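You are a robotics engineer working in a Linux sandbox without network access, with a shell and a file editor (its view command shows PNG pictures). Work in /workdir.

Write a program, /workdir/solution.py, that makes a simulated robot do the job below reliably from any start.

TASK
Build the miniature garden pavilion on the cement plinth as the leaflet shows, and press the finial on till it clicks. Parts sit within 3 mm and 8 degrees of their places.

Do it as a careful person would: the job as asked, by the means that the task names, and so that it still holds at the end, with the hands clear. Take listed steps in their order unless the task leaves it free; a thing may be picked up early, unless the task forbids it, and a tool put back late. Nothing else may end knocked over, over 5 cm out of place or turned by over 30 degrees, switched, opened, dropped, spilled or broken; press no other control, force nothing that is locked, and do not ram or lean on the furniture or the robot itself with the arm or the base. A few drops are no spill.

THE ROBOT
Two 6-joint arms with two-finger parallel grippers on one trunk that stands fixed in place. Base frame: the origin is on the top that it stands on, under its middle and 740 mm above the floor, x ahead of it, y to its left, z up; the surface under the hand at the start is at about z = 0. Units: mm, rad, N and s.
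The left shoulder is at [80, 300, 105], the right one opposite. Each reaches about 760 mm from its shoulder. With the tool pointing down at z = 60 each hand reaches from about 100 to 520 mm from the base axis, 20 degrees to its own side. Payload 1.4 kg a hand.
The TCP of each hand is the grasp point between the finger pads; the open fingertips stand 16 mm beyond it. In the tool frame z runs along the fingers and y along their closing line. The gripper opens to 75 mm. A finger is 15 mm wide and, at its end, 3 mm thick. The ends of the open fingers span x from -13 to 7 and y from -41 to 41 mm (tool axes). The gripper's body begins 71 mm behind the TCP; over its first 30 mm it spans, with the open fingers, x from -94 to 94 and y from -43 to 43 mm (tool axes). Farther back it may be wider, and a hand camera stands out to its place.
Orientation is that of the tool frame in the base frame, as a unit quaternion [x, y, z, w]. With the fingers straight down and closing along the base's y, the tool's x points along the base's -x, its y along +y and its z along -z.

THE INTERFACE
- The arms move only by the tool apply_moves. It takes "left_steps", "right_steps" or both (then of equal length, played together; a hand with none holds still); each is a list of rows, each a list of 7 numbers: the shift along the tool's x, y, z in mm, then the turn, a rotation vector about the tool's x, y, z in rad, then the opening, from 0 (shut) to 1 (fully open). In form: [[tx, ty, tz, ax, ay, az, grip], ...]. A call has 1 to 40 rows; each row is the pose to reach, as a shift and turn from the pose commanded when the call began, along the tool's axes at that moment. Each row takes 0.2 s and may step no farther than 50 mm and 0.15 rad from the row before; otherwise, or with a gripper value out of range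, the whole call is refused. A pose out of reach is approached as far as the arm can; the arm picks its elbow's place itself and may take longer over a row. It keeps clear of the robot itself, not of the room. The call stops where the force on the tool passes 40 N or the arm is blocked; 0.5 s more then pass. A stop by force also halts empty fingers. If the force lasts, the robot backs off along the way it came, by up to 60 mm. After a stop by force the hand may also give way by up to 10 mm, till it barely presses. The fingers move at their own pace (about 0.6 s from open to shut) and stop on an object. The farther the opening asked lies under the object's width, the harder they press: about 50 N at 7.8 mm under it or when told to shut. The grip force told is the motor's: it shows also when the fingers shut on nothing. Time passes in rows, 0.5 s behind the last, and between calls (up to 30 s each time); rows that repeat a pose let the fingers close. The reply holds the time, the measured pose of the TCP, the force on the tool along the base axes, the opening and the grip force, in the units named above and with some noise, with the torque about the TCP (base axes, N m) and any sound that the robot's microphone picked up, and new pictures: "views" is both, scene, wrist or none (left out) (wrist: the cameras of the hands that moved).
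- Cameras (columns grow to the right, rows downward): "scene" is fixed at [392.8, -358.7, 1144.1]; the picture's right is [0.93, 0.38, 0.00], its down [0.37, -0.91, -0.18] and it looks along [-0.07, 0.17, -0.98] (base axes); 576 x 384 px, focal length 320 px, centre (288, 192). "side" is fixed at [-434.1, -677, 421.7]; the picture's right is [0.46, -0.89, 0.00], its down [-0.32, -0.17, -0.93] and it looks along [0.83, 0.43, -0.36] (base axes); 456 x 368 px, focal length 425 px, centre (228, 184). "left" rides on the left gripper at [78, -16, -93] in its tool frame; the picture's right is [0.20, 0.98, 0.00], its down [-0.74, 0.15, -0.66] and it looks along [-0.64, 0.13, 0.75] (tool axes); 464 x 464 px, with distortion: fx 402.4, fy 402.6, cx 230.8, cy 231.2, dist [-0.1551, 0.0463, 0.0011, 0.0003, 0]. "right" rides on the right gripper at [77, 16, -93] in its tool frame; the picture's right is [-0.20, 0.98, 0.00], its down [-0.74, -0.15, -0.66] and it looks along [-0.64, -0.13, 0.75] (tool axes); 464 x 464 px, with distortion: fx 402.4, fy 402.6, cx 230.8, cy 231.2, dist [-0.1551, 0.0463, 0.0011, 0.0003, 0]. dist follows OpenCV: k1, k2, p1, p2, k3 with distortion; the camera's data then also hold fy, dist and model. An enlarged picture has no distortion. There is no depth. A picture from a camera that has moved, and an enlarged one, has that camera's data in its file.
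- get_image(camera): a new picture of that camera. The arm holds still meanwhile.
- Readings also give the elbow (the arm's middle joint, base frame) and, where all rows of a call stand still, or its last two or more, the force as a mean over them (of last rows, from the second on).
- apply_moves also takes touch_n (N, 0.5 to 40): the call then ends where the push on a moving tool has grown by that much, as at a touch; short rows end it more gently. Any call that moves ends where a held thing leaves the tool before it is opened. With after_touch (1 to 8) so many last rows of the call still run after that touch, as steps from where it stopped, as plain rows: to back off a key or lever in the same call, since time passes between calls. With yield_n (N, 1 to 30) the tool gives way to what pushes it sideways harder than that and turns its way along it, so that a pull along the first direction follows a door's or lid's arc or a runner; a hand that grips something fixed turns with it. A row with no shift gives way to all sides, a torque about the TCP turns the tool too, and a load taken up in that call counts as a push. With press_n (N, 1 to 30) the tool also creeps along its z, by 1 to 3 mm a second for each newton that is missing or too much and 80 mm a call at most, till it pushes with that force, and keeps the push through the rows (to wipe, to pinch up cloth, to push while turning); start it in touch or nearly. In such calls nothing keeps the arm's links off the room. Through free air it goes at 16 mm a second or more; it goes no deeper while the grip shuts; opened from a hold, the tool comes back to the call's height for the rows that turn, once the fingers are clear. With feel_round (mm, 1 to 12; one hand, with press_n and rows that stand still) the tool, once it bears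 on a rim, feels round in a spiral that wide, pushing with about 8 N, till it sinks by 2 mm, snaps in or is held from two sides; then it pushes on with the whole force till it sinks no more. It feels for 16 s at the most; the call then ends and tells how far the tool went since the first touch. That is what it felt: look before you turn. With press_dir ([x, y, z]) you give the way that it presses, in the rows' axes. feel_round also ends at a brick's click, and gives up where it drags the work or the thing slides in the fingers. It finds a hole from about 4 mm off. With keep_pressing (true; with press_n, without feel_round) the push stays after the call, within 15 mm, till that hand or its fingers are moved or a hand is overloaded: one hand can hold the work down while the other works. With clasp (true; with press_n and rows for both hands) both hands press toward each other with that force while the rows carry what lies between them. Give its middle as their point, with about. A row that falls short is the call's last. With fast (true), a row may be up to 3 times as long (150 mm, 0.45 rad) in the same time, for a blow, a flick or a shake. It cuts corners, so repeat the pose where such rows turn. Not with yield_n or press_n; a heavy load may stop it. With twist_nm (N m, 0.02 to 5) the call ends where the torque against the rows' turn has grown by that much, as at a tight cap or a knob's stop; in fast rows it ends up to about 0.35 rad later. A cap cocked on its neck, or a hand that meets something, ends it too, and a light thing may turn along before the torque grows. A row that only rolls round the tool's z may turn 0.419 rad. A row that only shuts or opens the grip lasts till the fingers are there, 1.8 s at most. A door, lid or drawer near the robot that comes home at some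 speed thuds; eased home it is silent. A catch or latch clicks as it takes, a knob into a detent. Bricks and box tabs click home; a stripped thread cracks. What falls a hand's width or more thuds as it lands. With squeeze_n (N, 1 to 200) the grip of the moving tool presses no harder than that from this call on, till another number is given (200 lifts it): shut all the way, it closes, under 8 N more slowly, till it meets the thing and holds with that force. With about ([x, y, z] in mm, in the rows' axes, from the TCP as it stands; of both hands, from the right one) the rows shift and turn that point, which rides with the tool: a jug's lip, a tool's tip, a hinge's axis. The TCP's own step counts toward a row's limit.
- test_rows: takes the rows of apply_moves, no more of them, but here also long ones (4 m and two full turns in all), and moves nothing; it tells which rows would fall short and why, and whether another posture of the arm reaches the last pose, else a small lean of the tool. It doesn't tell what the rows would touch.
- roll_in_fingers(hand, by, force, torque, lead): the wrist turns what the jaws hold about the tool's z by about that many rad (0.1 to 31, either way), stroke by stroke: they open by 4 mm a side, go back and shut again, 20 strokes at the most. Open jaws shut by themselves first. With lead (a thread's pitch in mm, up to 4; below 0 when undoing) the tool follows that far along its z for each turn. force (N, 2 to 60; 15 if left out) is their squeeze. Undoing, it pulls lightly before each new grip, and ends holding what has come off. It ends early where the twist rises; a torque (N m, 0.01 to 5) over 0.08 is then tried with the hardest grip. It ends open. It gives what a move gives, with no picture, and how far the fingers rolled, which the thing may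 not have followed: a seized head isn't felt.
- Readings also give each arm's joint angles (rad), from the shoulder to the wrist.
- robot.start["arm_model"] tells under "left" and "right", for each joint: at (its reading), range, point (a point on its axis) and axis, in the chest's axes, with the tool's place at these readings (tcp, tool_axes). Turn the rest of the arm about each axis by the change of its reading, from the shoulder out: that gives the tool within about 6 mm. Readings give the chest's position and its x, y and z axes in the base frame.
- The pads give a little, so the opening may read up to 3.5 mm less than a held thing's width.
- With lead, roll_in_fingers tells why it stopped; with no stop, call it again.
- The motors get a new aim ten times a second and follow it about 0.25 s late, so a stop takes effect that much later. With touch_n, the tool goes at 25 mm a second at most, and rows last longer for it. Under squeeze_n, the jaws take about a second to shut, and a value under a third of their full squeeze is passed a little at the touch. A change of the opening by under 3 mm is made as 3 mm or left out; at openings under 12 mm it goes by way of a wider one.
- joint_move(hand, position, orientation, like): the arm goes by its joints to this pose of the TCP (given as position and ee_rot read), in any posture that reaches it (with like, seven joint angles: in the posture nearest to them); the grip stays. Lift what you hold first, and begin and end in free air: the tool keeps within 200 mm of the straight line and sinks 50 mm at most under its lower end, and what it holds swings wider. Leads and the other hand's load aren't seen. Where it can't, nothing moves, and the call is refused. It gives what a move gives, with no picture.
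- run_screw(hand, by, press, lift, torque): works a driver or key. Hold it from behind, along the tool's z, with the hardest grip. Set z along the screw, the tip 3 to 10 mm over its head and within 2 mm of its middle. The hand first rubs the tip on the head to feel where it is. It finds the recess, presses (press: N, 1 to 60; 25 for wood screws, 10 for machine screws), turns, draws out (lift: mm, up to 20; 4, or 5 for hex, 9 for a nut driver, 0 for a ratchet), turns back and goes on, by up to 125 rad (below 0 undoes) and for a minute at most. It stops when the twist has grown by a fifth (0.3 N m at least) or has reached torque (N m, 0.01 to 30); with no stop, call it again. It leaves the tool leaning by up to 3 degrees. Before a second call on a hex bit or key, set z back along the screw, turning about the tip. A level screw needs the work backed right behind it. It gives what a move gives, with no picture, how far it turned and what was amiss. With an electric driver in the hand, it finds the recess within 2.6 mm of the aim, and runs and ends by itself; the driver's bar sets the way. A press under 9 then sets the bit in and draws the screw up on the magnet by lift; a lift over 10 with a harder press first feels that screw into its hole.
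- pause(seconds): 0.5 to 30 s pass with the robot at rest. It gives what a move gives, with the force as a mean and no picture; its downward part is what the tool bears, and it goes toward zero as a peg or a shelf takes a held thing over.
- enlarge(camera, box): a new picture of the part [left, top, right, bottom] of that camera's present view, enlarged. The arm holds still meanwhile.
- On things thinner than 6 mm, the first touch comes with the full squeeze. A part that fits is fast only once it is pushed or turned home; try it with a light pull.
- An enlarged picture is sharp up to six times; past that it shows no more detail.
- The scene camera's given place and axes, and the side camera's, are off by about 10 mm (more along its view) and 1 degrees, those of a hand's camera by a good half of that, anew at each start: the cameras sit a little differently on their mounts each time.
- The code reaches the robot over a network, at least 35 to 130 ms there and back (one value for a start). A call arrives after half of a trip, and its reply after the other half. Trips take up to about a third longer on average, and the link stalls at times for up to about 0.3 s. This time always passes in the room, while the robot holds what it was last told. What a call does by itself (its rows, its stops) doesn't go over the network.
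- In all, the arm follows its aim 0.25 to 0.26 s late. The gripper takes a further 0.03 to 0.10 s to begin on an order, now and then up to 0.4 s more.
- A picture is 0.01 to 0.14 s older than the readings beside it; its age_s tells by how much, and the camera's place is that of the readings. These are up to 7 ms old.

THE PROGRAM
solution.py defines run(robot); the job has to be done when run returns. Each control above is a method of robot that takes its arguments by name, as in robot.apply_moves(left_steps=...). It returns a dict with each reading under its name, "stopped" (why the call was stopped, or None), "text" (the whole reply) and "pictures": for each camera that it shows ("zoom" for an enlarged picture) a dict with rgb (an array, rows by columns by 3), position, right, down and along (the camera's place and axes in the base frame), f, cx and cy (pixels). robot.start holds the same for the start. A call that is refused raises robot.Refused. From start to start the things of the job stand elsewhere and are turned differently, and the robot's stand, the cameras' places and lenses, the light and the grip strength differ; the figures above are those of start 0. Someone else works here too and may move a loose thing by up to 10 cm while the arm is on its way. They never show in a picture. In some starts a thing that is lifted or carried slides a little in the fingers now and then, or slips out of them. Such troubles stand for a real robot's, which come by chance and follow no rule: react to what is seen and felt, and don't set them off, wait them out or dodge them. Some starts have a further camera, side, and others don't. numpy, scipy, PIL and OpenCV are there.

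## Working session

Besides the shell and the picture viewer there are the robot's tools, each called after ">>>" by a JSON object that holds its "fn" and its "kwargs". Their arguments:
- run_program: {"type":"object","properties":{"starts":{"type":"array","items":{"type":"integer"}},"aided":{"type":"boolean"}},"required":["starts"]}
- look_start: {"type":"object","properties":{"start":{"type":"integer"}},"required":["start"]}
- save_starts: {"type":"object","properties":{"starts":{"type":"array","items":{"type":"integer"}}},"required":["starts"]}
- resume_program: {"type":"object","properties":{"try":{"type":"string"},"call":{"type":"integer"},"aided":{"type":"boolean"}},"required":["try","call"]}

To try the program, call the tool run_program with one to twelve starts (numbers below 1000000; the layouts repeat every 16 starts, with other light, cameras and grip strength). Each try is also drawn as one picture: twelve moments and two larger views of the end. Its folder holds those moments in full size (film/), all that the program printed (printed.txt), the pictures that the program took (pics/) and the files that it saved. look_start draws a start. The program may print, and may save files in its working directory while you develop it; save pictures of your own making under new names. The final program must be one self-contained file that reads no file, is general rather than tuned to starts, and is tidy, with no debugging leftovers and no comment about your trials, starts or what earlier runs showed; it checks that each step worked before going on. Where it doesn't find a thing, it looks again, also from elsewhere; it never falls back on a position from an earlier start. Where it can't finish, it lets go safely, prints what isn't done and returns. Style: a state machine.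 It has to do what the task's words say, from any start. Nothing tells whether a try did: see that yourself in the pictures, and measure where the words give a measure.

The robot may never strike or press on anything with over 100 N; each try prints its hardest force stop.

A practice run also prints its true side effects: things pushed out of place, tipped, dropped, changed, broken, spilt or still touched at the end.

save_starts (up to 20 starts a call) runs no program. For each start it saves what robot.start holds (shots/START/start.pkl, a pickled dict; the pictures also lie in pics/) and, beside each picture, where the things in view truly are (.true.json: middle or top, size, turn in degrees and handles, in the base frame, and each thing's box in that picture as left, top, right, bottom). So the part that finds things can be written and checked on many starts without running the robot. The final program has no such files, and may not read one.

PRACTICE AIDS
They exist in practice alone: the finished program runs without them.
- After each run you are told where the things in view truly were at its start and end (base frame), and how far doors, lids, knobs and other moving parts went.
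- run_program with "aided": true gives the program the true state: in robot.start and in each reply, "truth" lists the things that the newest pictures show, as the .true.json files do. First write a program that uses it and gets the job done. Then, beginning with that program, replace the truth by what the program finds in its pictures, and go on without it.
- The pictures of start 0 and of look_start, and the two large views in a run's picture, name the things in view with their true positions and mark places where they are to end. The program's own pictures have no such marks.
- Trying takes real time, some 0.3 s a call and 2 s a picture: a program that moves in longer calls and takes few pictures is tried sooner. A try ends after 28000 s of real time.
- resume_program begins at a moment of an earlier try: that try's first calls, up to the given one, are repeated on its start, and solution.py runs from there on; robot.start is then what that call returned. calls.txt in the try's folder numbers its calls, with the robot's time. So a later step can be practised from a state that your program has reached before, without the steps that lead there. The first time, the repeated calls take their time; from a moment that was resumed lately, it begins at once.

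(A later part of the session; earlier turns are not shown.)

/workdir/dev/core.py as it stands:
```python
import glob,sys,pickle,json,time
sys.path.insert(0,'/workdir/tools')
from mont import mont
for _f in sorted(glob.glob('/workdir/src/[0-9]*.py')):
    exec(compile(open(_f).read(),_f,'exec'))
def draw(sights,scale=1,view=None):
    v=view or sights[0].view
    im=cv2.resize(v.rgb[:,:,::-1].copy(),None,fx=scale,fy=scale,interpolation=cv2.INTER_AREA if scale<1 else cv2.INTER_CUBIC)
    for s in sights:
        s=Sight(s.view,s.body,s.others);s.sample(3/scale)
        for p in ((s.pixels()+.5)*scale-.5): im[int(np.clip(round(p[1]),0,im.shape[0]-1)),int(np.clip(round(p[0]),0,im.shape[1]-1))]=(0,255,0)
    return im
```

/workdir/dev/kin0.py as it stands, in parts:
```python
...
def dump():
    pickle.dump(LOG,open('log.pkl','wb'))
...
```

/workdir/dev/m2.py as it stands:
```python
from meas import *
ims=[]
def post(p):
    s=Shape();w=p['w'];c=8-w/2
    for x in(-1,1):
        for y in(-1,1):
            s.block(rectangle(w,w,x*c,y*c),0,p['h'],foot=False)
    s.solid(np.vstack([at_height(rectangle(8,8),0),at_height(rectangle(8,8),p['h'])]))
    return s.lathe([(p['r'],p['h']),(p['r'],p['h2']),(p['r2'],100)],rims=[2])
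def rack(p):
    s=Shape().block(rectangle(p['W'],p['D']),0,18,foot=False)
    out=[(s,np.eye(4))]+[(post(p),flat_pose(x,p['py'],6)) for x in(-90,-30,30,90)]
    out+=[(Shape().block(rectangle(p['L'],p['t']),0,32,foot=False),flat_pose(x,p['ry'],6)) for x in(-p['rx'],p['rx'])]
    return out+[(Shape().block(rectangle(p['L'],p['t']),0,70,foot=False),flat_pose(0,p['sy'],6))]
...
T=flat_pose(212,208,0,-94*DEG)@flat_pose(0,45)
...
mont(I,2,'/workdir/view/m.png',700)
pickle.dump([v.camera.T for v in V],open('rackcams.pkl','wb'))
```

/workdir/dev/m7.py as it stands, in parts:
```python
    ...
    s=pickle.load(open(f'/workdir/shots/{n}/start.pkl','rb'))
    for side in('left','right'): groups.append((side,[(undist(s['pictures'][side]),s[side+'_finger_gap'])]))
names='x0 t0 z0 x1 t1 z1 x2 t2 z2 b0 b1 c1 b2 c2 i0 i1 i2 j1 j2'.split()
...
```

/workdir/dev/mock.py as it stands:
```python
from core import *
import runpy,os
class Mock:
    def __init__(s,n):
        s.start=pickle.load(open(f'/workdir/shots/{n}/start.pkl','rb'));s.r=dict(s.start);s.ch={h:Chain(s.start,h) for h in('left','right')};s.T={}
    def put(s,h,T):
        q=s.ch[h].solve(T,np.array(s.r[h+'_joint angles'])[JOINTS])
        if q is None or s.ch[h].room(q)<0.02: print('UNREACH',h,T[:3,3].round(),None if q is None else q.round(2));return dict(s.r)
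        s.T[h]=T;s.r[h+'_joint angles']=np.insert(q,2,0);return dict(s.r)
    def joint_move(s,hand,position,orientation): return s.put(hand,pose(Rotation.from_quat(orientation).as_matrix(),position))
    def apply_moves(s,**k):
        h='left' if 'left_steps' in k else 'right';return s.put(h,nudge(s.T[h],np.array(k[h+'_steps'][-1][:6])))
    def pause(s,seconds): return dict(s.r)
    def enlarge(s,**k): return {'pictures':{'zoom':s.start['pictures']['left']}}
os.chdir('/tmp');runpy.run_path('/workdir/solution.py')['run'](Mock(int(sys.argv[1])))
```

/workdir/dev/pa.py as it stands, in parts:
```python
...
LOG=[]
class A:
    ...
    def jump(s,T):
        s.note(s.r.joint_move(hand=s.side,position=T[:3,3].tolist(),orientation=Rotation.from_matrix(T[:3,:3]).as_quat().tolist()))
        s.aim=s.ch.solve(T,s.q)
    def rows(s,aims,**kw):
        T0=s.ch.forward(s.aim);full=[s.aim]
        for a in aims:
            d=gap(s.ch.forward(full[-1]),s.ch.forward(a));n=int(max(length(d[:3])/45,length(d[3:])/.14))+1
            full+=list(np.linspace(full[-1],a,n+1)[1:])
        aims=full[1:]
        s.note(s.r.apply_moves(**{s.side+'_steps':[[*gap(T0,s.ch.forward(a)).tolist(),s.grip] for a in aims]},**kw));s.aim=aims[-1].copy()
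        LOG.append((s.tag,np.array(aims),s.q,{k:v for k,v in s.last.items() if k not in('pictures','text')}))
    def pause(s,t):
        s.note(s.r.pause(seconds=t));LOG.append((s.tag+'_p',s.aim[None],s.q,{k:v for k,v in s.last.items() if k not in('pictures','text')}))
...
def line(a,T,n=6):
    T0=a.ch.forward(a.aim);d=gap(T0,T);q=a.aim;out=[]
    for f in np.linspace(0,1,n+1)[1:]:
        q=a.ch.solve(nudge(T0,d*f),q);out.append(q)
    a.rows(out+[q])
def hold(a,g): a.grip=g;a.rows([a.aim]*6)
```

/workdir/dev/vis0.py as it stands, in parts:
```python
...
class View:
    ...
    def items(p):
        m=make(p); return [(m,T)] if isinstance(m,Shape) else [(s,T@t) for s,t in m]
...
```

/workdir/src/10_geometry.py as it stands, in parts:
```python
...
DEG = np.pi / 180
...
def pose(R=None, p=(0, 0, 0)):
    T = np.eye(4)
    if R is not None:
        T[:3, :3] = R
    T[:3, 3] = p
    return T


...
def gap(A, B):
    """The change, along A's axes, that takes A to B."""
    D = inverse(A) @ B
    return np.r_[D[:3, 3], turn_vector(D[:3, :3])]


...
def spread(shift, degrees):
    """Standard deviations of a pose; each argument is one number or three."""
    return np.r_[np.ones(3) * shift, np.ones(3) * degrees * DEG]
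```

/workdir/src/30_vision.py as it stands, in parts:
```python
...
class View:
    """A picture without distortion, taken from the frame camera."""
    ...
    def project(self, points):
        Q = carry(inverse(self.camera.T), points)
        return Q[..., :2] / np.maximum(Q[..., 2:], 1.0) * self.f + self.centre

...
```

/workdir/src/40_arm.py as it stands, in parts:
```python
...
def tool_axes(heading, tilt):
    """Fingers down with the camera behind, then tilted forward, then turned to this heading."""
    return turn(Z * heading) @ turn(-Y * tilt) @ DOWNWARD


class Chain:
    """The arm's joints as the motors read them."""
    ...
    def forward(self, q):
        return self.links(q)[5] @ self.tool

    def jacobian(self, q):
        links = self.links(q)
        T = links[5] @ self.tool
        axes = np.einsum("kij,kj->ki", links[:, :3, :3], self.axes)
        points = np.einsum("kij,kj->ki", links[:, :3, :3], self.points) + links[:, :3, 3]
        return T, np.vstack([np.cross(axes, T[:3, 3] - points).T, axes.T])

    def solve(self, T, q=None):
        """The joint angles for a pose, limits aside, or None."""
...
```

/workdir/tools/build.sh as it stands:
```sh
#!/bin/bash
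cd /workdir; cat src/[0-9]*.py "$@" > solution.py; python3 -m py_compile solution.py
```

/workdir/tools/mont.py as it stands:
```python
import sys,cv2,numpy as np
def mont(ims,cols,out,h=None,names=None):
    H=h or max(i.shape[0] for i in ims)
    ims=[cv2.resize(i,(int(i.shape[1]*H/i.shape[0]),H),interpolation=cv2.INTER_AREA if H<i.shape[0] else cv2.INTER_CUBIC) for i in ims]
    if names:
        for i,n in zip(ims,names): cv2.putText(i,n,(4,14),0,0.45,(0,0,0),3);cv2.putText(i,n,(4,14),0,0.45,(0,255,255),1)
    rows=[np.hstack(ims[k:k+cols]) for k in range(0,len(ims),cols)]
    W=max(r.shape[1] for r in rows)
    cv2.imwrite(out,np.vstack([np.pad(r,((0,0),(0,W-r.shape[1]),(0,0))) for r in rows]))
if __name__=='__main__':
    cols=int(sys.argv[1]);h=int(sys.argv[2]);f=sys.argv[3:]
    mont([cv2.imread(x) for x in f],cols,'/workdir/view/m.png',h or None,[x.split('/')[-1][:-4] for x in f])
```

```bash
cd /workdir; cat > dev/p11.py <<'E'
def run(robot):
    LOG.append(('start',robot.start))
    R=A(robot,'right');R.tag='r'
    TP=lambda h,t,p:pose(tool_axes(h*DEG,t*DEG),p)
    R.grip=0;R.jump(TP(10,20,[380,-230,190]));hold(R,0)
    q0=R.aim.copy();rng=np.random.default_rng(0)
    # run-ups of all joints at once from 3 deg, same direction, aims varied a little
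    for name,n,size in(('a',3,3.),('b',6,3.),('c',2,5.)):
        for k in range(14):
            aim=q0+rng.uniform(-.3,.3,6)*DEG;s=np.array([1,1,-1,1,1,1.])
            R.tag='back';R.rows([aim-s*size*DEG]*2)
            R.tag='up'+name;R.rows(list(np.linspace(aim-s*size*DEG,aim,n+1)[1:]));R.pause(1.)
    # single joint plunges with the others centred
    for j in(1,2,3):
        for k in range(4):
            R.tag='back';R.rows([q0+rng.uniform(-2,2,6)*DEG]*2);R.tag='mid';R.rows([R.q.copy()]*2)
            a=R.aim.copy()
            for d in np.arange(1,11)*.25:
                b=a.copy();b[j]+=d*DEG;R.tag=f'pl{j}';R.rows([b])
    R.tag='push';R.jump(TP(-11,30,[215,-72,110]));line(R,TP(-11,30,[215,-72,26]))
    for x in range(230,345,10):
        line(R,TP(-11,30,[x,-72-(x-215)*.194,26]),2);print(x,R.last['right_position'],R.last['right_contact_force'],R.last['stopped'])
        if R.last['stopped']: break
    R.aim=R.q.copy() if R.last['stopped'] else R.aim
    line(R,TP(-11,30,[215,-72,110]))
    pickle.dump(LOG,open('log.pkl','wb'))
E
tools/build.sh dev/pa.py dev/p11.py; cd dev; python3 mock.py 13 | grep -v '^[0-9]' | head
```

```text
(no output)
```

>>> {"fn": "run_program", "kwargs": {"starts": [13]}}

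```text
start 13: the program ran to its end; ended at 306 s after 287 calls; force stops 0; side effects: none; picture: runs/011_start13/film.png
truly, at the start (base frame, mm): cement plinth middle [353.0, -99.0, 15.0], turned -101.0 degrees; step block middle [202.0, -372.0, 10.0], turned 133.0 degrees; miniature table middle [200.0, -219.0, 19.0], turned 52.0 degrees; drum stool middle [537.0, -457.0, 13.0], turned -172.0 degrees; grooved post middle [174.0, 230.0, 56.0], turned -76.0 degrees; grooved post middle [188.0, 171.0, 56.0], turned -76.0 degrees; grooved post middle [202.0, 113.0, 56.0], turned -76.0 degrees; grooved post middle [216.0, 55.0, 56.0], turned -76.0 degrees; low railing middle [231.0, 207.0, 22.0], turned -76.0 degrees; low railing middle [257.0, 101.0, 22.0], turned -76.0 degrees; lattice screen middle [284.0, 164.0, 41.0], turned -76.0 degrees; beam frame middle [443.0, 134.0, 6.0], turned -59.0 degrees; large roof middle [414.0, -315.0, 32.0], turned -88.0 degrees; small roof middle [295.0, -464.0, 25.0], turned -80.0 degrees; finial middle [541.0, -253.0, 7.0], turned -136.0 degrees; parts holder middle [239.0, 153.0, 9.0], turned -76.0 degrees
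truly, at the end (base frame, mm): cement plinth middle [378.0, -102.0, 15.0], turned -101.0 degrees; step block middle [202.0, -372.0, 10.0], turned 133.0 degrees; miniature table middle [200.0, -219.0, 19.0], turned 52.0 degrees; drum stool middle [537.0, -457.0, 13.0], turned -172.0 degrees; grooved post middle [174.0, 230.0, 56.0], turned -76.0 degrees; grooved post middle [188.0, 171.0, 56.0], turned -76.0 degrees; grooved post middle [202.0, 113.0, 56.0], turned -76.0 degrees; grooved post middle [216.0, 55.0, 56.0], turned -76.0 degrees; low railing middle [231.0, 207.0, 22.0], turned -76.0 degrees; low railing middle [257.0, 101.0, 22.0], turned -76.0 degrees; lattice screen middle [284.0, 164.0, 41.0], turned -76.0 degrees; beam frame middle [443.0, 134.0, 6.0], turned -59.0 degrees; large roof middle [414.0, -315.0, 32.0], turned -88.0 degrees; small roof middle [295.0, -464.0, 25.0], turned -80.0 degrees; finial middle [541.0, -253.0, 7.0], turned -136.0 degrees; parts holder middle [239.0, 153.0, 9.0], turned -76.0 degrees
230 [228.0, -70.8, 31.0] [-1.3, 0.3, 1.3] None
240 [238.3, -76.5, 29.9] [-0.3, -0.4, 0.9] None
250 [240.5, -78.0, 30.1] [-4.6, -0.3, 4.5] None
260 [241.6, -78.9, 30.3] [-7.9, -0.7, 7.4] None
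270 [243.0, -79.6, 30.6] [-10.7, 0.5, 8.1] None
280 [244.0, -80.3, 30.9] [-12.6, 0.1, 8.9] None
290 [245.3, -81.1, 31.0] [-14.9, 0.9, 12.6] None
300 [253.0, -82.7, 32.5] [-14.7, 1.0, 13.1] None
310 [258.9, -84.3, 33.0] [-17.3, 1.5, 15.6] None
320 [260.1, -85.2, 32.9] [-17.2, 1.5, 17.4] None
330 [278.2, -87.1, 33.2] [-12.9, 0.3, 15.5] None
340 [282.6, -88.4, 33.8] [-14.5, 1.5, 15.4] None
```

```bash
cd /workdir/dev; python3 - <<'E'
from core import *
np.set_printoptions(suppress=True,precision=2,linewidth=170)
L=pickle.load(open('../runs/011_start13/log.pkl','rb'));ch=Chain(L[0][1],'right')
for n in 'abc':
    e=np.array([(l[2]-l[1][-1])/DEG for l in L[1:] if l[0]=='up'+n]);p=np.array([(l[2]-l[1][-1])/DEG for l in L[1:] if l[0]=='up'+n+'_p'])
    print(n,'mean',e.mean(0),'sd',e.std(0),'after pause',(p-e).mean(0),p.std(0))
    if n=='b':print(e.T)
for j in(1,2,3):
    Q=np.array([l[2] for l in L[1:] if l[0]==f'pl{j}']).reshape(4,10,6);M=[l for l in L[1:] if l[0]=='mid'][(j-1)*4:j*4]
    for k in range(4):
        print(j,(Q[k,:,j]-M[k][2][j])/DEG,'others',((Q[k,-1]-M[k][2])/DEG),'mid',(M[k][2]-M[k][1][-1])/DEG)
print(L[-1][3].keys())
for l in L[1:]:
    if l[0]=='push': print((l[1][-1]-l[2])/DEG,l[3]['right_contact_force'],l[3]['right_ft_torque'], (ch.jacobian(l[2])[1].T@np.r_[np.array(l[3]['right_contact_force'])/1000,l[3]['right_ft_torque']]))
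E
```

```text
a mean [-0.37 -0.91  1.34 -1.02 -0.87 -0.66] sd [0.12 0.17 0.26 0.16 0.12 0.17] after pause [ 0.09  0.14 -0.26  0.4   0.31  0.29] [0.1  0.15 0.29 0.22 0.1  0.13]
b mean [-0.37 -0.88  1.29 -0.92 -0.74 -0.6 ] sd [0.12 0.15 0.23 0.13 0.16 0.19] after pause [ 0.05  0.08 -0.14  0.19  0.15  0.11] [0.13 0.14 0.2  0.14 0.15 0.16]
[[-0.44 -0.4  -0.74 -0.33 -0.21 -0.3  -0.28 -0.32 -0.45 -0.36 -0.2  -0.37 -0.35 -0.37]
 [-0.9  -0.93 -0.93 -1.19 -0.78 -0.65 -0.77 -0.88 -0.8  -0.68 -1.01 -1.14 -0.71 -0.93]
 [ 1.39  1.52  1.29  1.66  0.88  1.09  1.24  1.17  0.96  1.09  1.34  1.66  1.42  1.35]
 [-0.89 -1.14 -1.   -1.12 -0.75 -0.95 -0.84 -0.79 -0.75 -0.75 -0.88 -1.13 -0.94 -0.98]
 [-0.83 -0.83 -1.05 -0.79 -0.56 -0.92 -0.57 -0.71 -0.91 -0.87 -0.61 -0.58 -0.47 -0.69]
 [-0.44 -0.81 -0.95 -0.45 -0.3  -0.73 -0.55 -0.57 -0.78 -0.72 -0.39 -0.43 -0.49 -0.81]]
c mean [-0.25 -0.93  1.47 -1.53 -1.13 -1.14] sd [0.16 0.25 0.38 0.24 0.14 0.18] after pause [ 0.08  0.13 -0.31  0.82  0.66  0.7 ] [0.15 0.22 0.36 0.21 0.14 0.14]
1 [0.   0.   0.   0.11 0.46 0.57 0.69 1.09 1.26 1.78] others [ 0.    1.78  0.34 -0.11  0.11  0.  ] mid [-0.06  0.   -0.06  0.   -0.11  0.  ]
1 [0.   0.   0.   0.   0.17 0.86 0.86 0.86 1.78 1.78] others [ 0.    1.78  0.17 -0.11  0.    0.11] mid [ 0.    0.11  0.   -0.11  0.   -0.11]
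1 [0.   0.11 0.17 0.29 0.52 0.52 0.92 0.97 1.6  1.6 ] others [-0.11  1.6   0.11 -0.06  0.11  0.  ] mid [ 0.    0.    0.    0.    0.   -0.11]
1 [0.   0.   0.29 0.29 0.57 0.69 0.97 1.2  1.49 1.78] others [-0.11  1.78  0.11 -0.06  0.   -0.23] mid [-0.17  0.    0.06  0.06  0.    0.11]
2 [0.   0.   0.11 0.52 0.57 0.57 0.57 0.97 1.2  1.2 ] others [-0.11  0.    1.2   0.   -0.11 -0.17] mid [-0.23  0.11  0.11 -0.11  0.11  0.  ]
2 [0.   0.   0.   0.   0.   0.   0.52 0.57 0.8  1.09] others [0.17 0.   1.09 0.   0.   0.  ] mid [-0.29  0.11  0.11  0.    0.11 -0.06]
2 [0.   0.   0.   0.   0.   0.4  0.69 1.2  1.2  1.49] others [-0.11  0.    1.49  0.    0.    0.  ] mid [ 0.11  0.    0.11 -0.11  0.    0.  ]
2 [0.   0.   0.   0.   0.23 0.23 0.52 0.63 1.03 1.09] others [0.   0.   1.09 0.   0.   0.  ] mid [ 0.    0.    0.    0.   -0.11  0.06]
3 [0.   0.   0.23 0.23 0.63 0.63 1.03 1.2  1.43 1.72] others [-0.11  0.    0.    1.72  0.    0.  ] mid [-0.17  0.11 -0.11  0.    0.    0.  ]
3 [0.   0.   0.17 0.4  0.69 0.69 0.97 1.49 1.72 2.18] others [-0.11  0.   -0.06  2.18  0.    0.  ] mid [ 0.    0.11 -0.11  0.    0.   -0.11]
3 [0.   0.   0.34 0.4  0.74 1.2  1.43 1.55 1.6  1.83] others [ 0.17  0.   -0.23  1.83  0.11  0.  ] mid [-0.17  0.11  0.   -0.11 -0.11  0.  ]
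3 [0.   0.23 0.23 0.34 0.34 0.74 1.32 1.55 1.55 1.55] others [-0.11  0.11 -0.11  1.55 -0.11  0.  ] mid [ 0.23  0.   -0.11  0.    0.    0.  ]
dict_keys(['stopped', 't', 'left_position', 'left_ee_rot', 'left_contact_force', 'left_ft_torque', 'left_finger_gap', 'left_grip_force', 'left_joint angles', 'left_elbow', 'right_position', 'right_ee_rot', 'right_contact_force', 'right_ft_torque', 'right_finger_gap', 'right_grip_force', 'right_joint angles', 'right_elbow', "right joints allow a turn about the tool's z of", 'chest position', 'chest axes'])
[-0.22  0.63  1.15 -1.41  0.92 -0.02] [0.6, 0.2, 1.2] [-0.03, 0.05, 0.01] [-0.1  -0.29 -0.41 -0.08  0.09 -0.01]
[-0.56  0.51  0.6  -0.76  0.42 -0.81] [-1.3, 0.3, 1.3] [-0.01, 0.02, -0.03] [ 0.32 -0.3  -0.2   0.06 -0.17  0.02]
[-0.39  0.7   0.24 -0.89  0.05 -0.67] [-0.3, -0.4, 0.9] [-0.01, 0.01, -0.01] [-0.01 -0.19 -0.05  0.11  0.03 -0.02]
[-1.16  1.2  -0.04 -1.82  1.03 -0.56] [-4.6, -0.3, 4.5] [-0.06, -0.07, -0.04] [ 0.93 -0.97 -0.26  0.51 -0.34 -0.04]
[-1.58  1.79 -0.18 -2.87  2.9  -0.55] [-7.9, -0.7, 7.4] [-0.04, -0.07, 0.0] [ 1.62 -1.6  -0.3   0.95 -0.7  -0.1 ]
[-1.82  2.29 -0.18 -4.14  4.98 -0.46] [-10.7, 0.5, 8.1] [-0.06, -0.09, -0.05] [ 2.4  -1.73 -0.22  1.13 -1.18 -0.02]
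[-2.24  2.4  -0.09 -5.7   6.64 -0.52] [-12.6, 0.1, 8.9] [-0.04, -0.04, -0.01] [ 2.77 -1.81  0.17  1.55 -1.47 -0.07]
[-2.66  2.93 -0.33 -6.73  8.23 -0.67] [-14.9, 0.9, 12.6] [-0.05, -0.03, -0.04] [ 3.39 -2.72 -0.44  1.72 -1.83 -0.01]
[-2.56  3.13 -0.19 -7.69  8.78 -0.74] [-14.7, 1.0, 13.1] [-0.02, 0.06, -0.09] [ 3.29 -2.86 -0.49  1.79 -1.88  0.05]
[-2.57  3.32 -0.2  -8.63  9.56 -0.68] [-17.3, 1.5, 15.6] [-0.04, 0.11, -0.12] [ 3.9  -3.42 -0.53  2.2  -2.26  0.08]
[-2.98  3.52 -0.35 -9.85 10.91 -1.  ] [-17.2, 1.5, 17.4] [-0.05, 0.19, -0.1] [ 3.9  -3.85 -0.81  2.33 -2.34  0.07]
[-2.24  3.2  -0.02 -9.27  9.79 -0.61] [-12.9, 0.3, 15.5] [0.04, 0.19, -0.04] [ 2.77 -3.67 -1.    1.85 -1.62  0.  ]
[ -2.82   3.39  -0.16 -10.22   9.94  -0.84] [-14.5, 1.5, 15.4] [-0.03, 0.27, -0.05] [ 3.35 -3.54 -0.69  2.1  -1.96  0.04]
[ 0.06 -0.27 -1.6   0.75  1.03  0.5 ] [-0.3, -0.7, -1.8] [0.04, 0.04, 0.03] [-0.01  0.43  0.67  0.19 -0.12 -0.04]
```

```bash
cd /workdir/dev; python3 - <<'E'
from core import *
np.set_printoptions(suppress=True,precision=2,linewidth=170)
L=pickle.load(open('../runs/011_start13/log.pkl','rb'));ch=Chain(L[0][1],'right')
def T(l): r=l[3];return pose(Rotation.from_quat(r['right_ee_rot']).as_matrix(),r['right_position'])
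def Q(l): return ch.solve(T(l),l[2])
for n in 'abc':
    A=[l for l in L[1:] if l[0]=='up'+n];P=[l for l in L[1:] if l[0]=='up'+n+'_p']
    e=np.array([(Q(l)-l[1][-1])/DEG for l in A]);p=np.array([(Q(l)-l[1][-1])/DEG for l in P])
    c=np.array([T(l)[:3,3]-ch.forward(l[1][-1])[:3,3] for l in A]);cp=np.array([T(l)[:3,3]-ch.forward(l[1][-1])[:3,3] for l in P])
    print(n,'mean',e.mean(0),'sd',e.std(0),'pause',(p-e).mean(0),p.std(0),'cart sd',c.std(0),cp.std(0))
    if n=='b':print(p.T);print(np.corrcoef(p.T))
for j in(1,2,3):
    S=[l for l in L[1:] if l[0]==f'pl{j}'];q=np.array([Q(l) for l in S]).reshape(4,10,6);M=[l for l in L[1:] if l[0]=='mid'][(j-1)*4:j*4]
    for k in range(4):
        print(j,(q[k,:,j]-Q(M[k])[j])/DEG,'others',((q[k,-1]-Q(M[k]))/DEG),T(S[k*10+9])[:3,3]-T(M[k])[:3,3])
print(np.diff([l[3]['t'] for l in S[:10]]))
L9=pickle.load(open('../runs/009_start13/log.pkl','rb'));p=[e for e in L9 if e[0]=='fing1'][0][1];print({k:v for k,v in p.items() if k!='rgb'})
E
```

```text
a mean [-0.35 -0.84  1.22 -0.99 -0.87 -0.64] sd [0.12 0.19 0.29 0.16 0.15 0.17] pause [ 0.08  0.13 -0.24  0.38  0.28  0.25] [0.1  0.17 0.32 0.23 0.1  0.11] cart sd [0.65 0.48 0.57] [0.41 0.51 0.75]
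b mean [-0.32 -0.83  1.19 -0.89 -0.73 -0.59] sd [0.13 0.15 0.25 0.16 0.17 0.17] pause [ 0.03  0.07 -0.13  0.19  0.11  0.1 ] [0.13 0.12 0.2  0.15 0.14 0.16] cart sd [0.43 0.53 0.68] [0.42 0.62 0.58]
[[-0.34 -0.36 -0.69 -0.27 -0.18 -0.14 -0.2  -0.26 -0.38 -0.26 -0.16 -0.27 -0.27 -0.32]
 [-0.77 -0.84 -0.92 -0.9  -0.73 -0.51 -0.8  -0.77 -0.69 -0.63 -0.82 -0.96 -0.57 -0.79]
 [ 1.08  1.37  1.2   1.29  0.82  0.83  1.15  0.92  0.86  0.8   0.95  1.42  1.04  1.1 ]
 [-0.71 -0.89 -0.84 -0.86 -0.64 -0.6  -0.8  -0.51 -0.45 -0.57 -0.48 -0.86 -0.73 -0.82]
 [-0.7  -0.69 -0.91 -0.67 -0.59 -0.64 -0.42 -0.55 -0.84 -0.63 -0.58 -0.39 -0.52 -0.55]
 [-0.38 -0.67 -0.83 -0.49 -0.35 -0.5  -0.29 -0.24 -0.65 -0.54 -0.44 -0.4  -0.46 -0.68]]
[[ 1.    0.42 -0.36  0.35  0.69  0.72]
 [ 0.42  1.   -0.76  0.55 -0.01  0.11]
 [-0.36 -0.76  1.   -0.86  0.14 -0.19]
 [ 0.35  0.55 -0.86  1.   -0.14  0.27]
 [ 0.69 -0.01  0.14 -0.14  1.    0.69]
 [ 0.72  0.11 -0.19  0.27  0.69  1.  ]]
c mean [-0.24 -0.86  1.36 -1.49 -1.15 -1.14] sd [0.16 0.25 0.38 0.23 0.15 0.18] pause [ 0.1   0.11 -0.33  0.83  0.7   0.71] [0.16 0.24 0.39 0.25 0.15 0.15] cart sd [1.02 0.95 0.63] [0.72 0.87 0.63]
1 [0.07 0.14 0.13 0.13 0.5  0.6  0.68 1.17 1.26 1.86] others [-0.02  1.86  0.3  -0.07 -0.06 -0.06] [  1.6   0.4 -11.5]
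1 [ 0.01 -0.04 -0.05 -0.02  0.34  0.99  0.99  1.    1.83  1.82] others [ 0.12  1.82  0.19 -0.13  0.14  0.15] [  1.7   0.8 -10.7]
1 [ 0.   -0.03  0.22  0.34  0.45  0.46  0.91  1.04  1.61  1.62] others [-0.17  1.62  0.06 -0.04 -0.11 -0.1 ] [ 2.2 -0.3 -9.1]
1 [0.01 0.02 0.23 0.2  0.46 0.67 0.91 1.15 1.38 1.72] others [ 0.03  1.72  0.1  -0.04  0.17 -0.31] [ 2.1 -0.1 -9.9]
2 [-0.02  0.01  0.13  0.49  0.57  0.57  0.48  1.02  1.2   1.14] others [-0.08  0.06  1.14  0.09  0.02 -0.16] [-3.9 -1.5 -5.8]
2 [-0.01  0.03  0.06  0.09  0.03  0.07  0.58  0.66  0.82  1.26] others [ 0.18 -0.06  1.26 -0.15 -0.01 -0.03] [-3.9  0.1 -5.5]
2 [ 0.03  0.08  0.07 -0.03  0.01  0.47  0.64  1.22  1.29  1.48] others [0.01 0.05 1.48 0.1  0.02 0.03] [-4.8 -1.1 -7.8]
2 [-0.03  0.05  0.04  0.06  0.21  0.27  0.51  0.56  0.94  1.09] others [-0.07  0.02  1.09  0.03 -0.19 -0.14] [-3.4 -0.7 -5.5]
3 [-0.12 -0.09  0.13  0.13  0.66  0.68  0.86  1.23  1.36  1.68] others [-0.11 -0.01 -0.05  1.68 -0.12  0.05] [-6.7 -1.8 -0.9]
3 [0.04 0.07 0.15 0.44 0.8  0.77 0.95 1.47 1.74 2.2 ] others [-0.02  0.02 -0.13  2.2   0.09  0.1 ] [-8.6 -2.2 -0.6]
3 [0.   0.02 0.44 0.37 0.77 1.22 1.35 1.5  1.78 1.85] others [ 0.11  0.04 -0.13  1.85  0.03  0.03] [-7.3 -1.1 -0.7]
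3 [-0.02  0.21  0.23  0.26  0.25  0.77  1.27  1.47  1.49  1.5 ] others [-0.16  0.05 -0.04  1.5  -0.08  0.01] [-5.9 -1.9 -0.8]
[0.7 0.8 0.9 0.8 0.8 0.7 0.8 0.8 0.8]
{'position': array([ 181.9, -236.3,  174.5]), 'right': array([0.06, 0.99, 0.1 ]), 'down': array([ 0.32, -0.12,  0.94]), 'along': array([ 0.94, -0.03, -0.33]), 'f': 363.4, 'cx': 230.8, 'cy': 231.8, 'age_s': 0.089}
```

```bash
cd /workdir/dev; python3 - <<'E'
from core import *
np.set_printoptions(suppress=True,precision=2,linewidth=170)
L=pickle.load(open('../runs/011_start13/log.pkl','rb'));ch=Chain(L[0][1],'right')
def T(l): r=l[3];return pose(Rotation.from_quat(r['right_ee_rot']).as_matrix(),r['right_position'])
P=[l for l in L[1:] if l[0] in('upa_p','upb_p')];A=[l for l in L[1:] if l[0] in('upa','upb')]
aim=np.array([l[1][-1] for l in P]);x=(aim-aim.mean(0))/DEG
e=np.array([(ch.solve(T(l),l[2])+l[2])/2-l[1][-1] for l in P])/DEG;e-=e.mean(0)
B=np.linalg.lstsq(x,e,rcond=None)[0];print(B,(e-x@B).std(0),e.std(0))
c=np.array([gap(ch.forward(l[1][-1]),T(l))/spread(1,1) for l in P]);print(c.T)
d=np.array([gap(ch.forward(l[2]),T(l))/spread(1,1) for l in P]);print(d.std(0))
S=[l for l in L[1:] if l[0]=='pl2'];print(np.array([l[3]['right_position'] for l in S[10:16]]),np.array([l[3]['right_ee_rot'] for l in S[10:16]])*1000,np.array([l[2] for l in S[10:16]])*1000)
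L9=pickle.load(open('../runs/009_start13/log.pkl','rb'))
for e in L9:
  if e[0].startswith('fing'): print([e[1][k].tolist() for k in('position','right','along')])
E
```

```text
[[-0.1   0.31 -0.35  0.1  -0.17 -0.12]
 [-0.07 -0.33  0.37 -0.47 -0.2  -0.38]
 [-0.01  0.1   0.3  -0.29  0.01 -0.22]
 [-0.21 -0.06  0.07  0.14 -0.21 -0.19]
 [ 0.09 -0.2   0.39 -0.03  0.02 -0.07]
 [ 0.14 -0.24  0.82 -0.47  0.13  0.03]] [0.1  0.1  0.19 0.13 0.11 0.12] [0.12 0.15 0.26 0.19 0.12 0.15]
[[ 2.02  2.09  1.74  1.51  1.98  1.12  0.96  1.64  2.73  0.77  1.27  2.64  1.76  2.12  1.67  2.22  1.6   1.99  0.8   1.15  1.66  1.78  1.8   1.03  2.05  2.52  1.51
   1.27]
 [-0.02 -0.72 -0.02 -0.5  -0.06 -0.3  -0.16 -0.32 -0.85  0.12 -0.06  0.88  0.39 -1.19 -0.24 -0.61 -1.96 -0.06  0.36  0.62 -0.19 -0.17 -0.29 -0.1   0.31 -0.84 -0.41
  -0.82]
 [ 0.45 -0.36  0.17 -0.86  0.46 -0.36 -0.22  0.76  0.6  -1.41  0.02  0.47  0.82  0.89  0.19  1.   -0.04  0.36 -0.6   0.61  0.37 -0.56 -0.36 -0.13 -0.74  0.48  1.15
   0.2 ]
 [-0.46 -0.48 -0.47 -0.36 -0.51 -0.54 -0.45 -0.63 -0.58 -0.67 -0.4  -0.63 -0.51 -0.49 -0.6  -0.58 -0.7  -0.59 -0.54 -0.6  -0.36 -0.47 -0.72 -0.55 -0.54 -0.31 -0.44
  -0.46]
 [-0.38 -0.32 -0.04 -0.28 -0.31 -0.36 -0.43 -0.14 -0.34 -0.26 -0.37 -0.46 -0.27 -0.29 -0.38 -0.33 -0.53 -0.44 -0.53 -0.26 -0.43 -0.34 -0.25 -0.38 -0.33 -0.39 -0.25
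  -0.5 ]
 [-0.04 -0.07 -0.03 -0.08 -0.32 -0.06 -0.2  -0.13 -0.29  0.05 -0.22 -0.25 -0.16  0.05 -0.06 -0.33 -0.18 -0.23 -0.17 -0.36 -0.1   0.01 -0.29 -0.29 -0.29 -0.14 -0.21
  -0.37]]
[0.23 0.23 0.25 0.06 0.08 0.07]
[[ 367.9 -226.4  173.6]
 [ 367.9 -226.6  173.5]
 [ 367.9 -226.6  173.4]
 [ 367.7 -225.8  173.4]
 [ 367.9 -226.7  173.5]
 [ 367.8 -226.2  173.4]] [[-90. 987.  13. 136.]
 [-90. 987.  13. 136.]
 [-90. 987.  13. 136.]
 [-92. 986.  14. 136.]
 [-90. 987.  13. 136.]
 [-91. 986.  13. 136.]] [[ 236.   99. 1515. 1251. 1585.   51.]
 [ 234.  101. 1515. 1251. 1583.   51.]
 [ 234.  101. 1515. 1251. 1583.   51.]
 [ 237.  101. 1515. 1251. 1585.   51.]
 [ 234.  101. 1515. 1251. 1583.   51.]
 [ 236.  101. 1515. 1251. 1583.   51.]]
[[181.9, -236.3, 174.5], [0.0627, 0.9926, 0.1034], [0.9441, -0.0254, -0.329]]
[[181.9, -236.3, 174.5], [0.0627, 0.9926, 0.1034], [0.9441, -0.0253, -0.329]]
[[182.0, -236.2, 174.7], [0.0623, 0.9926, 0.1036], [0.9443, -0.0251, -0.3284]]
[[182.0, -236.2, 174.7], [0.0623, 0.9926, 0.1036], [0.9443, -0.025, -0.3283]]
[[182.1, -235.5, 175.0], [0.0655, 0.9922, 0.106], [0.9442, -0.0272, -0.3285]]
[[182.1, -235.5, 175.0], [0.0655, 0.9922, 0.106], [0.9442, -0.0272, -0.3285]]
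[[182.1, -235.6, 175.2], [0.0655, 0.9922, 0.1063], [0.9444, -0.0272, -0.3279]]
[[182.1, -235.6, 175.2], [0.0655, 0.9922, 0.1063], [0.9444, -0.0272, -0.3278]]
```

```bash
cd /workdir
cat > dev/leaf.py <<'E'
from core import *
ims=[]
for n in range(16):
    s=pickle.load(open(f'../shots/{n}/start.pkl','rb'));v=View(s['pictures']['scene'])
    g=np.mgrid[850:-250:-4,900:-900:-4].astype(float);P=np.stack([g[0],g[1],0*g[0]],-1)
    uv=v.project(P).astype(np.float32);im=cv2.remap(v.rgb[:,:,::-1],uv[...,0],uv[...,1],cv2.INTER_LINEAR)
    for x in(0,400,800): im[(850-x)//4,::4]=(0,0,255)
    for y in(-600,-300,0,300,600): im[::4,(900-y)//4]=(0,0,255)
    cv2.putText(im,str(n),(4,14),0,.5,(0,255,255),1);ims.append(im)
mont(ims,4,'../view/m.png')
E
cd dev; python3 leaf.py
```

```text
(no output)
```

View /workdir/view/m.png

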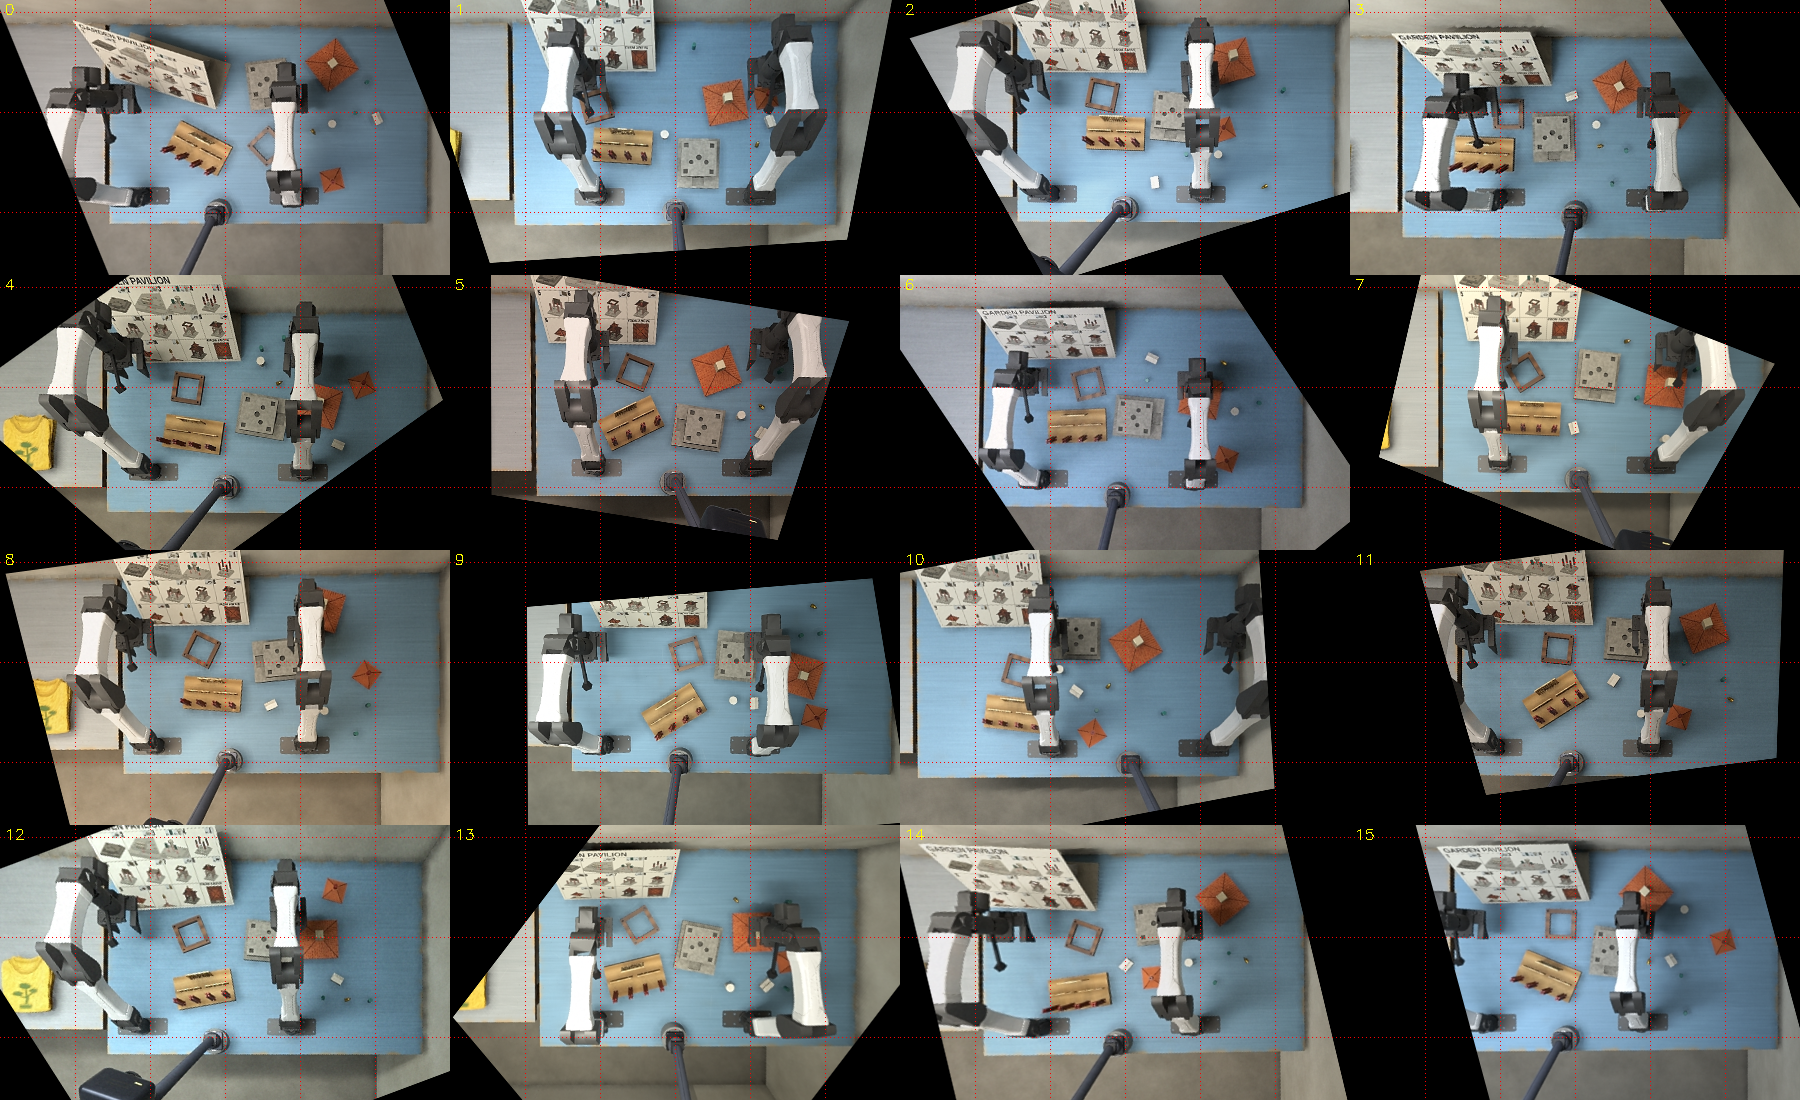

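```bash
cd /workdir/dev; grep -n -A8 "def plinth\|PLINTH\|plinth=" a_arm.py | head -30; grep -n -A9 "^def " m2.py m3.py | cut -c1-260 | head -70; cd ..; R=runs/005_start1; python3 - <<'E'
import cv2,sys,numpy as np
sys.path.insert(0,'tools');from mont import mont
R='runs/005_start1/'
mont([cv2.imread(R+f+'.png') for f in('plinthB','rackB','postA','stepA','frameA','finA')],3,'view/m.png',620)
E
```

```text
m2.py:3:def post(p):
m2.py-4-    s=Shape();w=p['w'];c=8-w/2
m2.py-5-    for x in(-1,1):
m2.py-6-        for y in(-1,1):
m2.py-7-            s.block(rectangle(w,w,x*c,y*c),0,p['h'],foot=False)
m2.py-8-    s.solid(np.vstack([at_height(rectangle(8,8),0),at_height(rectangle(8,8),p['h'])]))
m2.py-9-    return s.lathe([(p['r'],p['h']),(p['r'],p['h2']),(p['r2'],100)],rims=[2])
m2.py:10:def rack(p):
m2.py-11-    s=Shape().block(rectangle(p['W'],p['D']),0,18,foot=False)
m2.py-12-    out=[(s,np.eye(4))]+[(post(p),flat_pose(x,p['py'],6)) for x in(-90,-30,30,90)]
m2.py-13-    out+=[(Shape().block(rectangle(p['L'],p['t']),0,32,foot=False),flat_pose(x,p['ry'],6)) for x in(-p['rx'],p['rx'])]
m2.py-14-    return out+[(Shape().block(rectangle(p['L'],p['t']),0,70,foot=False),flat_pose(0,p['sy'],6))]
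m2.py-15-par=dict(w=5,h=90,r=4,h2=97,r2=2,W=230,D=130,py=-45,L=91,t=4,rx=55,ry=5,sy=47)
m2.py-16-T=flat_pose(212,208,0,-94*DEG)@flat_pose(0,45)
m2.py-17-par,V,I=measure([M[k] for k in('rackB','rackC','postA','postB')],rack,par,[k for k in par if k not in('W','D')],T,widths=(8,6,4,3,2,1.5),show=.6)
m2.py-18-mont(I,2,'/workdir/view/m.png',700)
m2.py-19-pickle.dump([v.camera.T for v in V],open('rackcams.pkl','wb'))
--
m3.py:3:def frame(p):
m3.py-4-    s=Shape();w=(118-p['in'])/2;c=59-w/2
m3.py-5-    for x,y,a,b in((c,0,w,118),(-c,0,w,118),(0,c,118,w),(0,-c,118,w)): s.block(rectangle(a,b,x,y),0,p['h'],foot=False,top=False,sides=False)
m3.py-6-    s.rim(rectangle(118,118),p['h']).rim(rectangle(p['in'],p['in']),p['h']).rim(rectangle(118,118),0).rim(rectangle(p['in'],p['in']),0)
m3.py-7-    for x,y in rectangle(2,2): s.rim(circle(p['r'],x*p['a'],y*p['a']),p['h'])
m3.py-8-    return s
m3.py-9-par=dict(h=12,r=3.8,a=50);par['in']=82
m3.py-10-par,V,I=measure([M['frameA'],M['frameB']],frame,par,list(par),flat_pose(416,309,0,-165*DEG),widths=(6,4,3,2,1.5));ims.append(I[0])
m3.py:11:def step(p):
m3.py-12-    return Shape().block(rectangle(46,p['d']),0,p['h1']).block(rectangle(46,p['d2'],0,p['d']/2-p['d2']/2),p['h1'],p['h'])
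m3.py-13-for yaw in(19,):
m3.py-14-    par=dict(d=32,d2=16,h1=12,h=20)
m3.py-15-    par,V,I=measure([M['stepA'],M['stepB']],step,par,list(par),flat_pose(353,-373,0,yaw*DEG),widths=(8,6,4,3,2,1.5),show=.67);ims.append(I[0])
m3.py:16:def table(p): return Shape().lathe([(p['r'],0),(p['r'],p['h']),(p['R'],p['h']),(p['R'],37)])
m3.py-17-par=dict(r=10,h=27,R=15.5)
m3.py-18-cams=pickle.load(open('rackcams.pkl','rb'))
m3.py-19-par,V,I=measure([M['tableA'],M['postA'],M['rackB']],table,par,list(par),flat_pose(296,41),widths=(8,6,4,3,2,1.5),show=.67);ims.append(I[0])
m3.py:20:def stool(p): return Shape().lathe([(p['r'],0),(p['r'],p['h']),(p['r2'],25)],rims=[0,1,2])
m3.py-21-par=dict(r=8,h=24,r2=7)
m3.py-22-par,V,I=measure([M['stoolA'],M['sroofA']],stool,par,list(par),flat_pose(539,-352),widths=(4,3,2,1.5),show=.67)
m3.py:23:def roof(p):
m3.py-24-    s=Shape().block(rectangle(156,156),0,p['e']).loft(rectangle(150,150),p['e'],rectangle(20,20),34,False,False,False)
m3.py-25-    return s.block(rectangle(p['b'],p['b']),p['z'],p['z1'],foot=True).loft(rectangle(p['b'],p['b']),p['z1'],rectangle(p['c'],p['c']),p['H'],foot=False)
m3.py-26-par=dict(e=3,b=24,z=42,z1=62,c=20,H=64)
m3.py-27-par,V,I=measure([M['roofA']],roof,par,['e','b','z','z1','c'],flat_pose(427,-197,0,11*DEG),widths=(8,6,4,3,2,1.5));ims.append(I[0])
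m3.py:28:def sroof(p):
m3.py-29-    s=Shape().block(rectangle(86,86),0,p['e']).loft(rectangle(80,80),p['e'],rectangle(10,10),20,False,False,False)
m3.py-30-    return s.lathe([(p['R'],p['z']),(p['R'],p['z1']),(p['r'],p['z1']),(p['r'],p['z2']),(p['r2'],p['H'])],rims=[0,1,2,4])
m3.py-31-par=dict(e=3,R=8,z=26,z1=41,r=2.3,z2=47,r2=1,H=49)
m3.py-32-par,V,I=measure([M['sroofA'],M['sroofB'],M['stepA']],sroof,par,list(par),flat_pose(451,-358,0,10*DEG),widths=(8,6,4,3,2,1.5),show=.67);ims.append(I[1])
m3.py:33:def fin(p):
m3.py-34-    s=Shape().lathe([(7.5,0),(7.5,p['z1']),(p['r2'],p['z2']),(p['r3'],p['z3']),(p['r4'],p['H'])])
m3.py-35-    return s.rim(circle(p['b']),0)
m3.py-36-par=dict(z1=11,r2=4.5,z2=13.5,r3=6.2,z3=16.5,r4=.6,H=27,b=2.5)
m3.py-37-T=pose(turn(Z*-25*DEG)@turn(Y*97*DEG),[267,-324,7])@flat_pose(0,0,-13.5)
m3.py-38-for a in (0,90,180,270):
m3.py-39-    v=View(small(M['finA'],3));T=pose(turn(Z*(a-25)*DEG)@turn(Y*95*DEG),[267,-324,7])@flat_pose(0,0,-13.5);b=Frame(T,fin(par))
m3.py-40-    print(a,Fit([Tie(None,v.camera,spread(7,2.5)),Tie(None,b,spread(1,[10,10,.1]))]).search(Sight(v,b)),b.T[:3,2].round(2))
m3.py-41-    if a==0 or (sc:=Sight(v,b).support()[0])>best[0]: best=(Sight(v,b).support()[0],b.T)
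m3.py-42-par,V,I=measure([M['finA'],M['finB']],fin,par,list(par),best[1],widths=(8,6,4,3,2,1.5),show=1);ims.append(crop(I[0],V[0],[267,-324,7],300,1))
```

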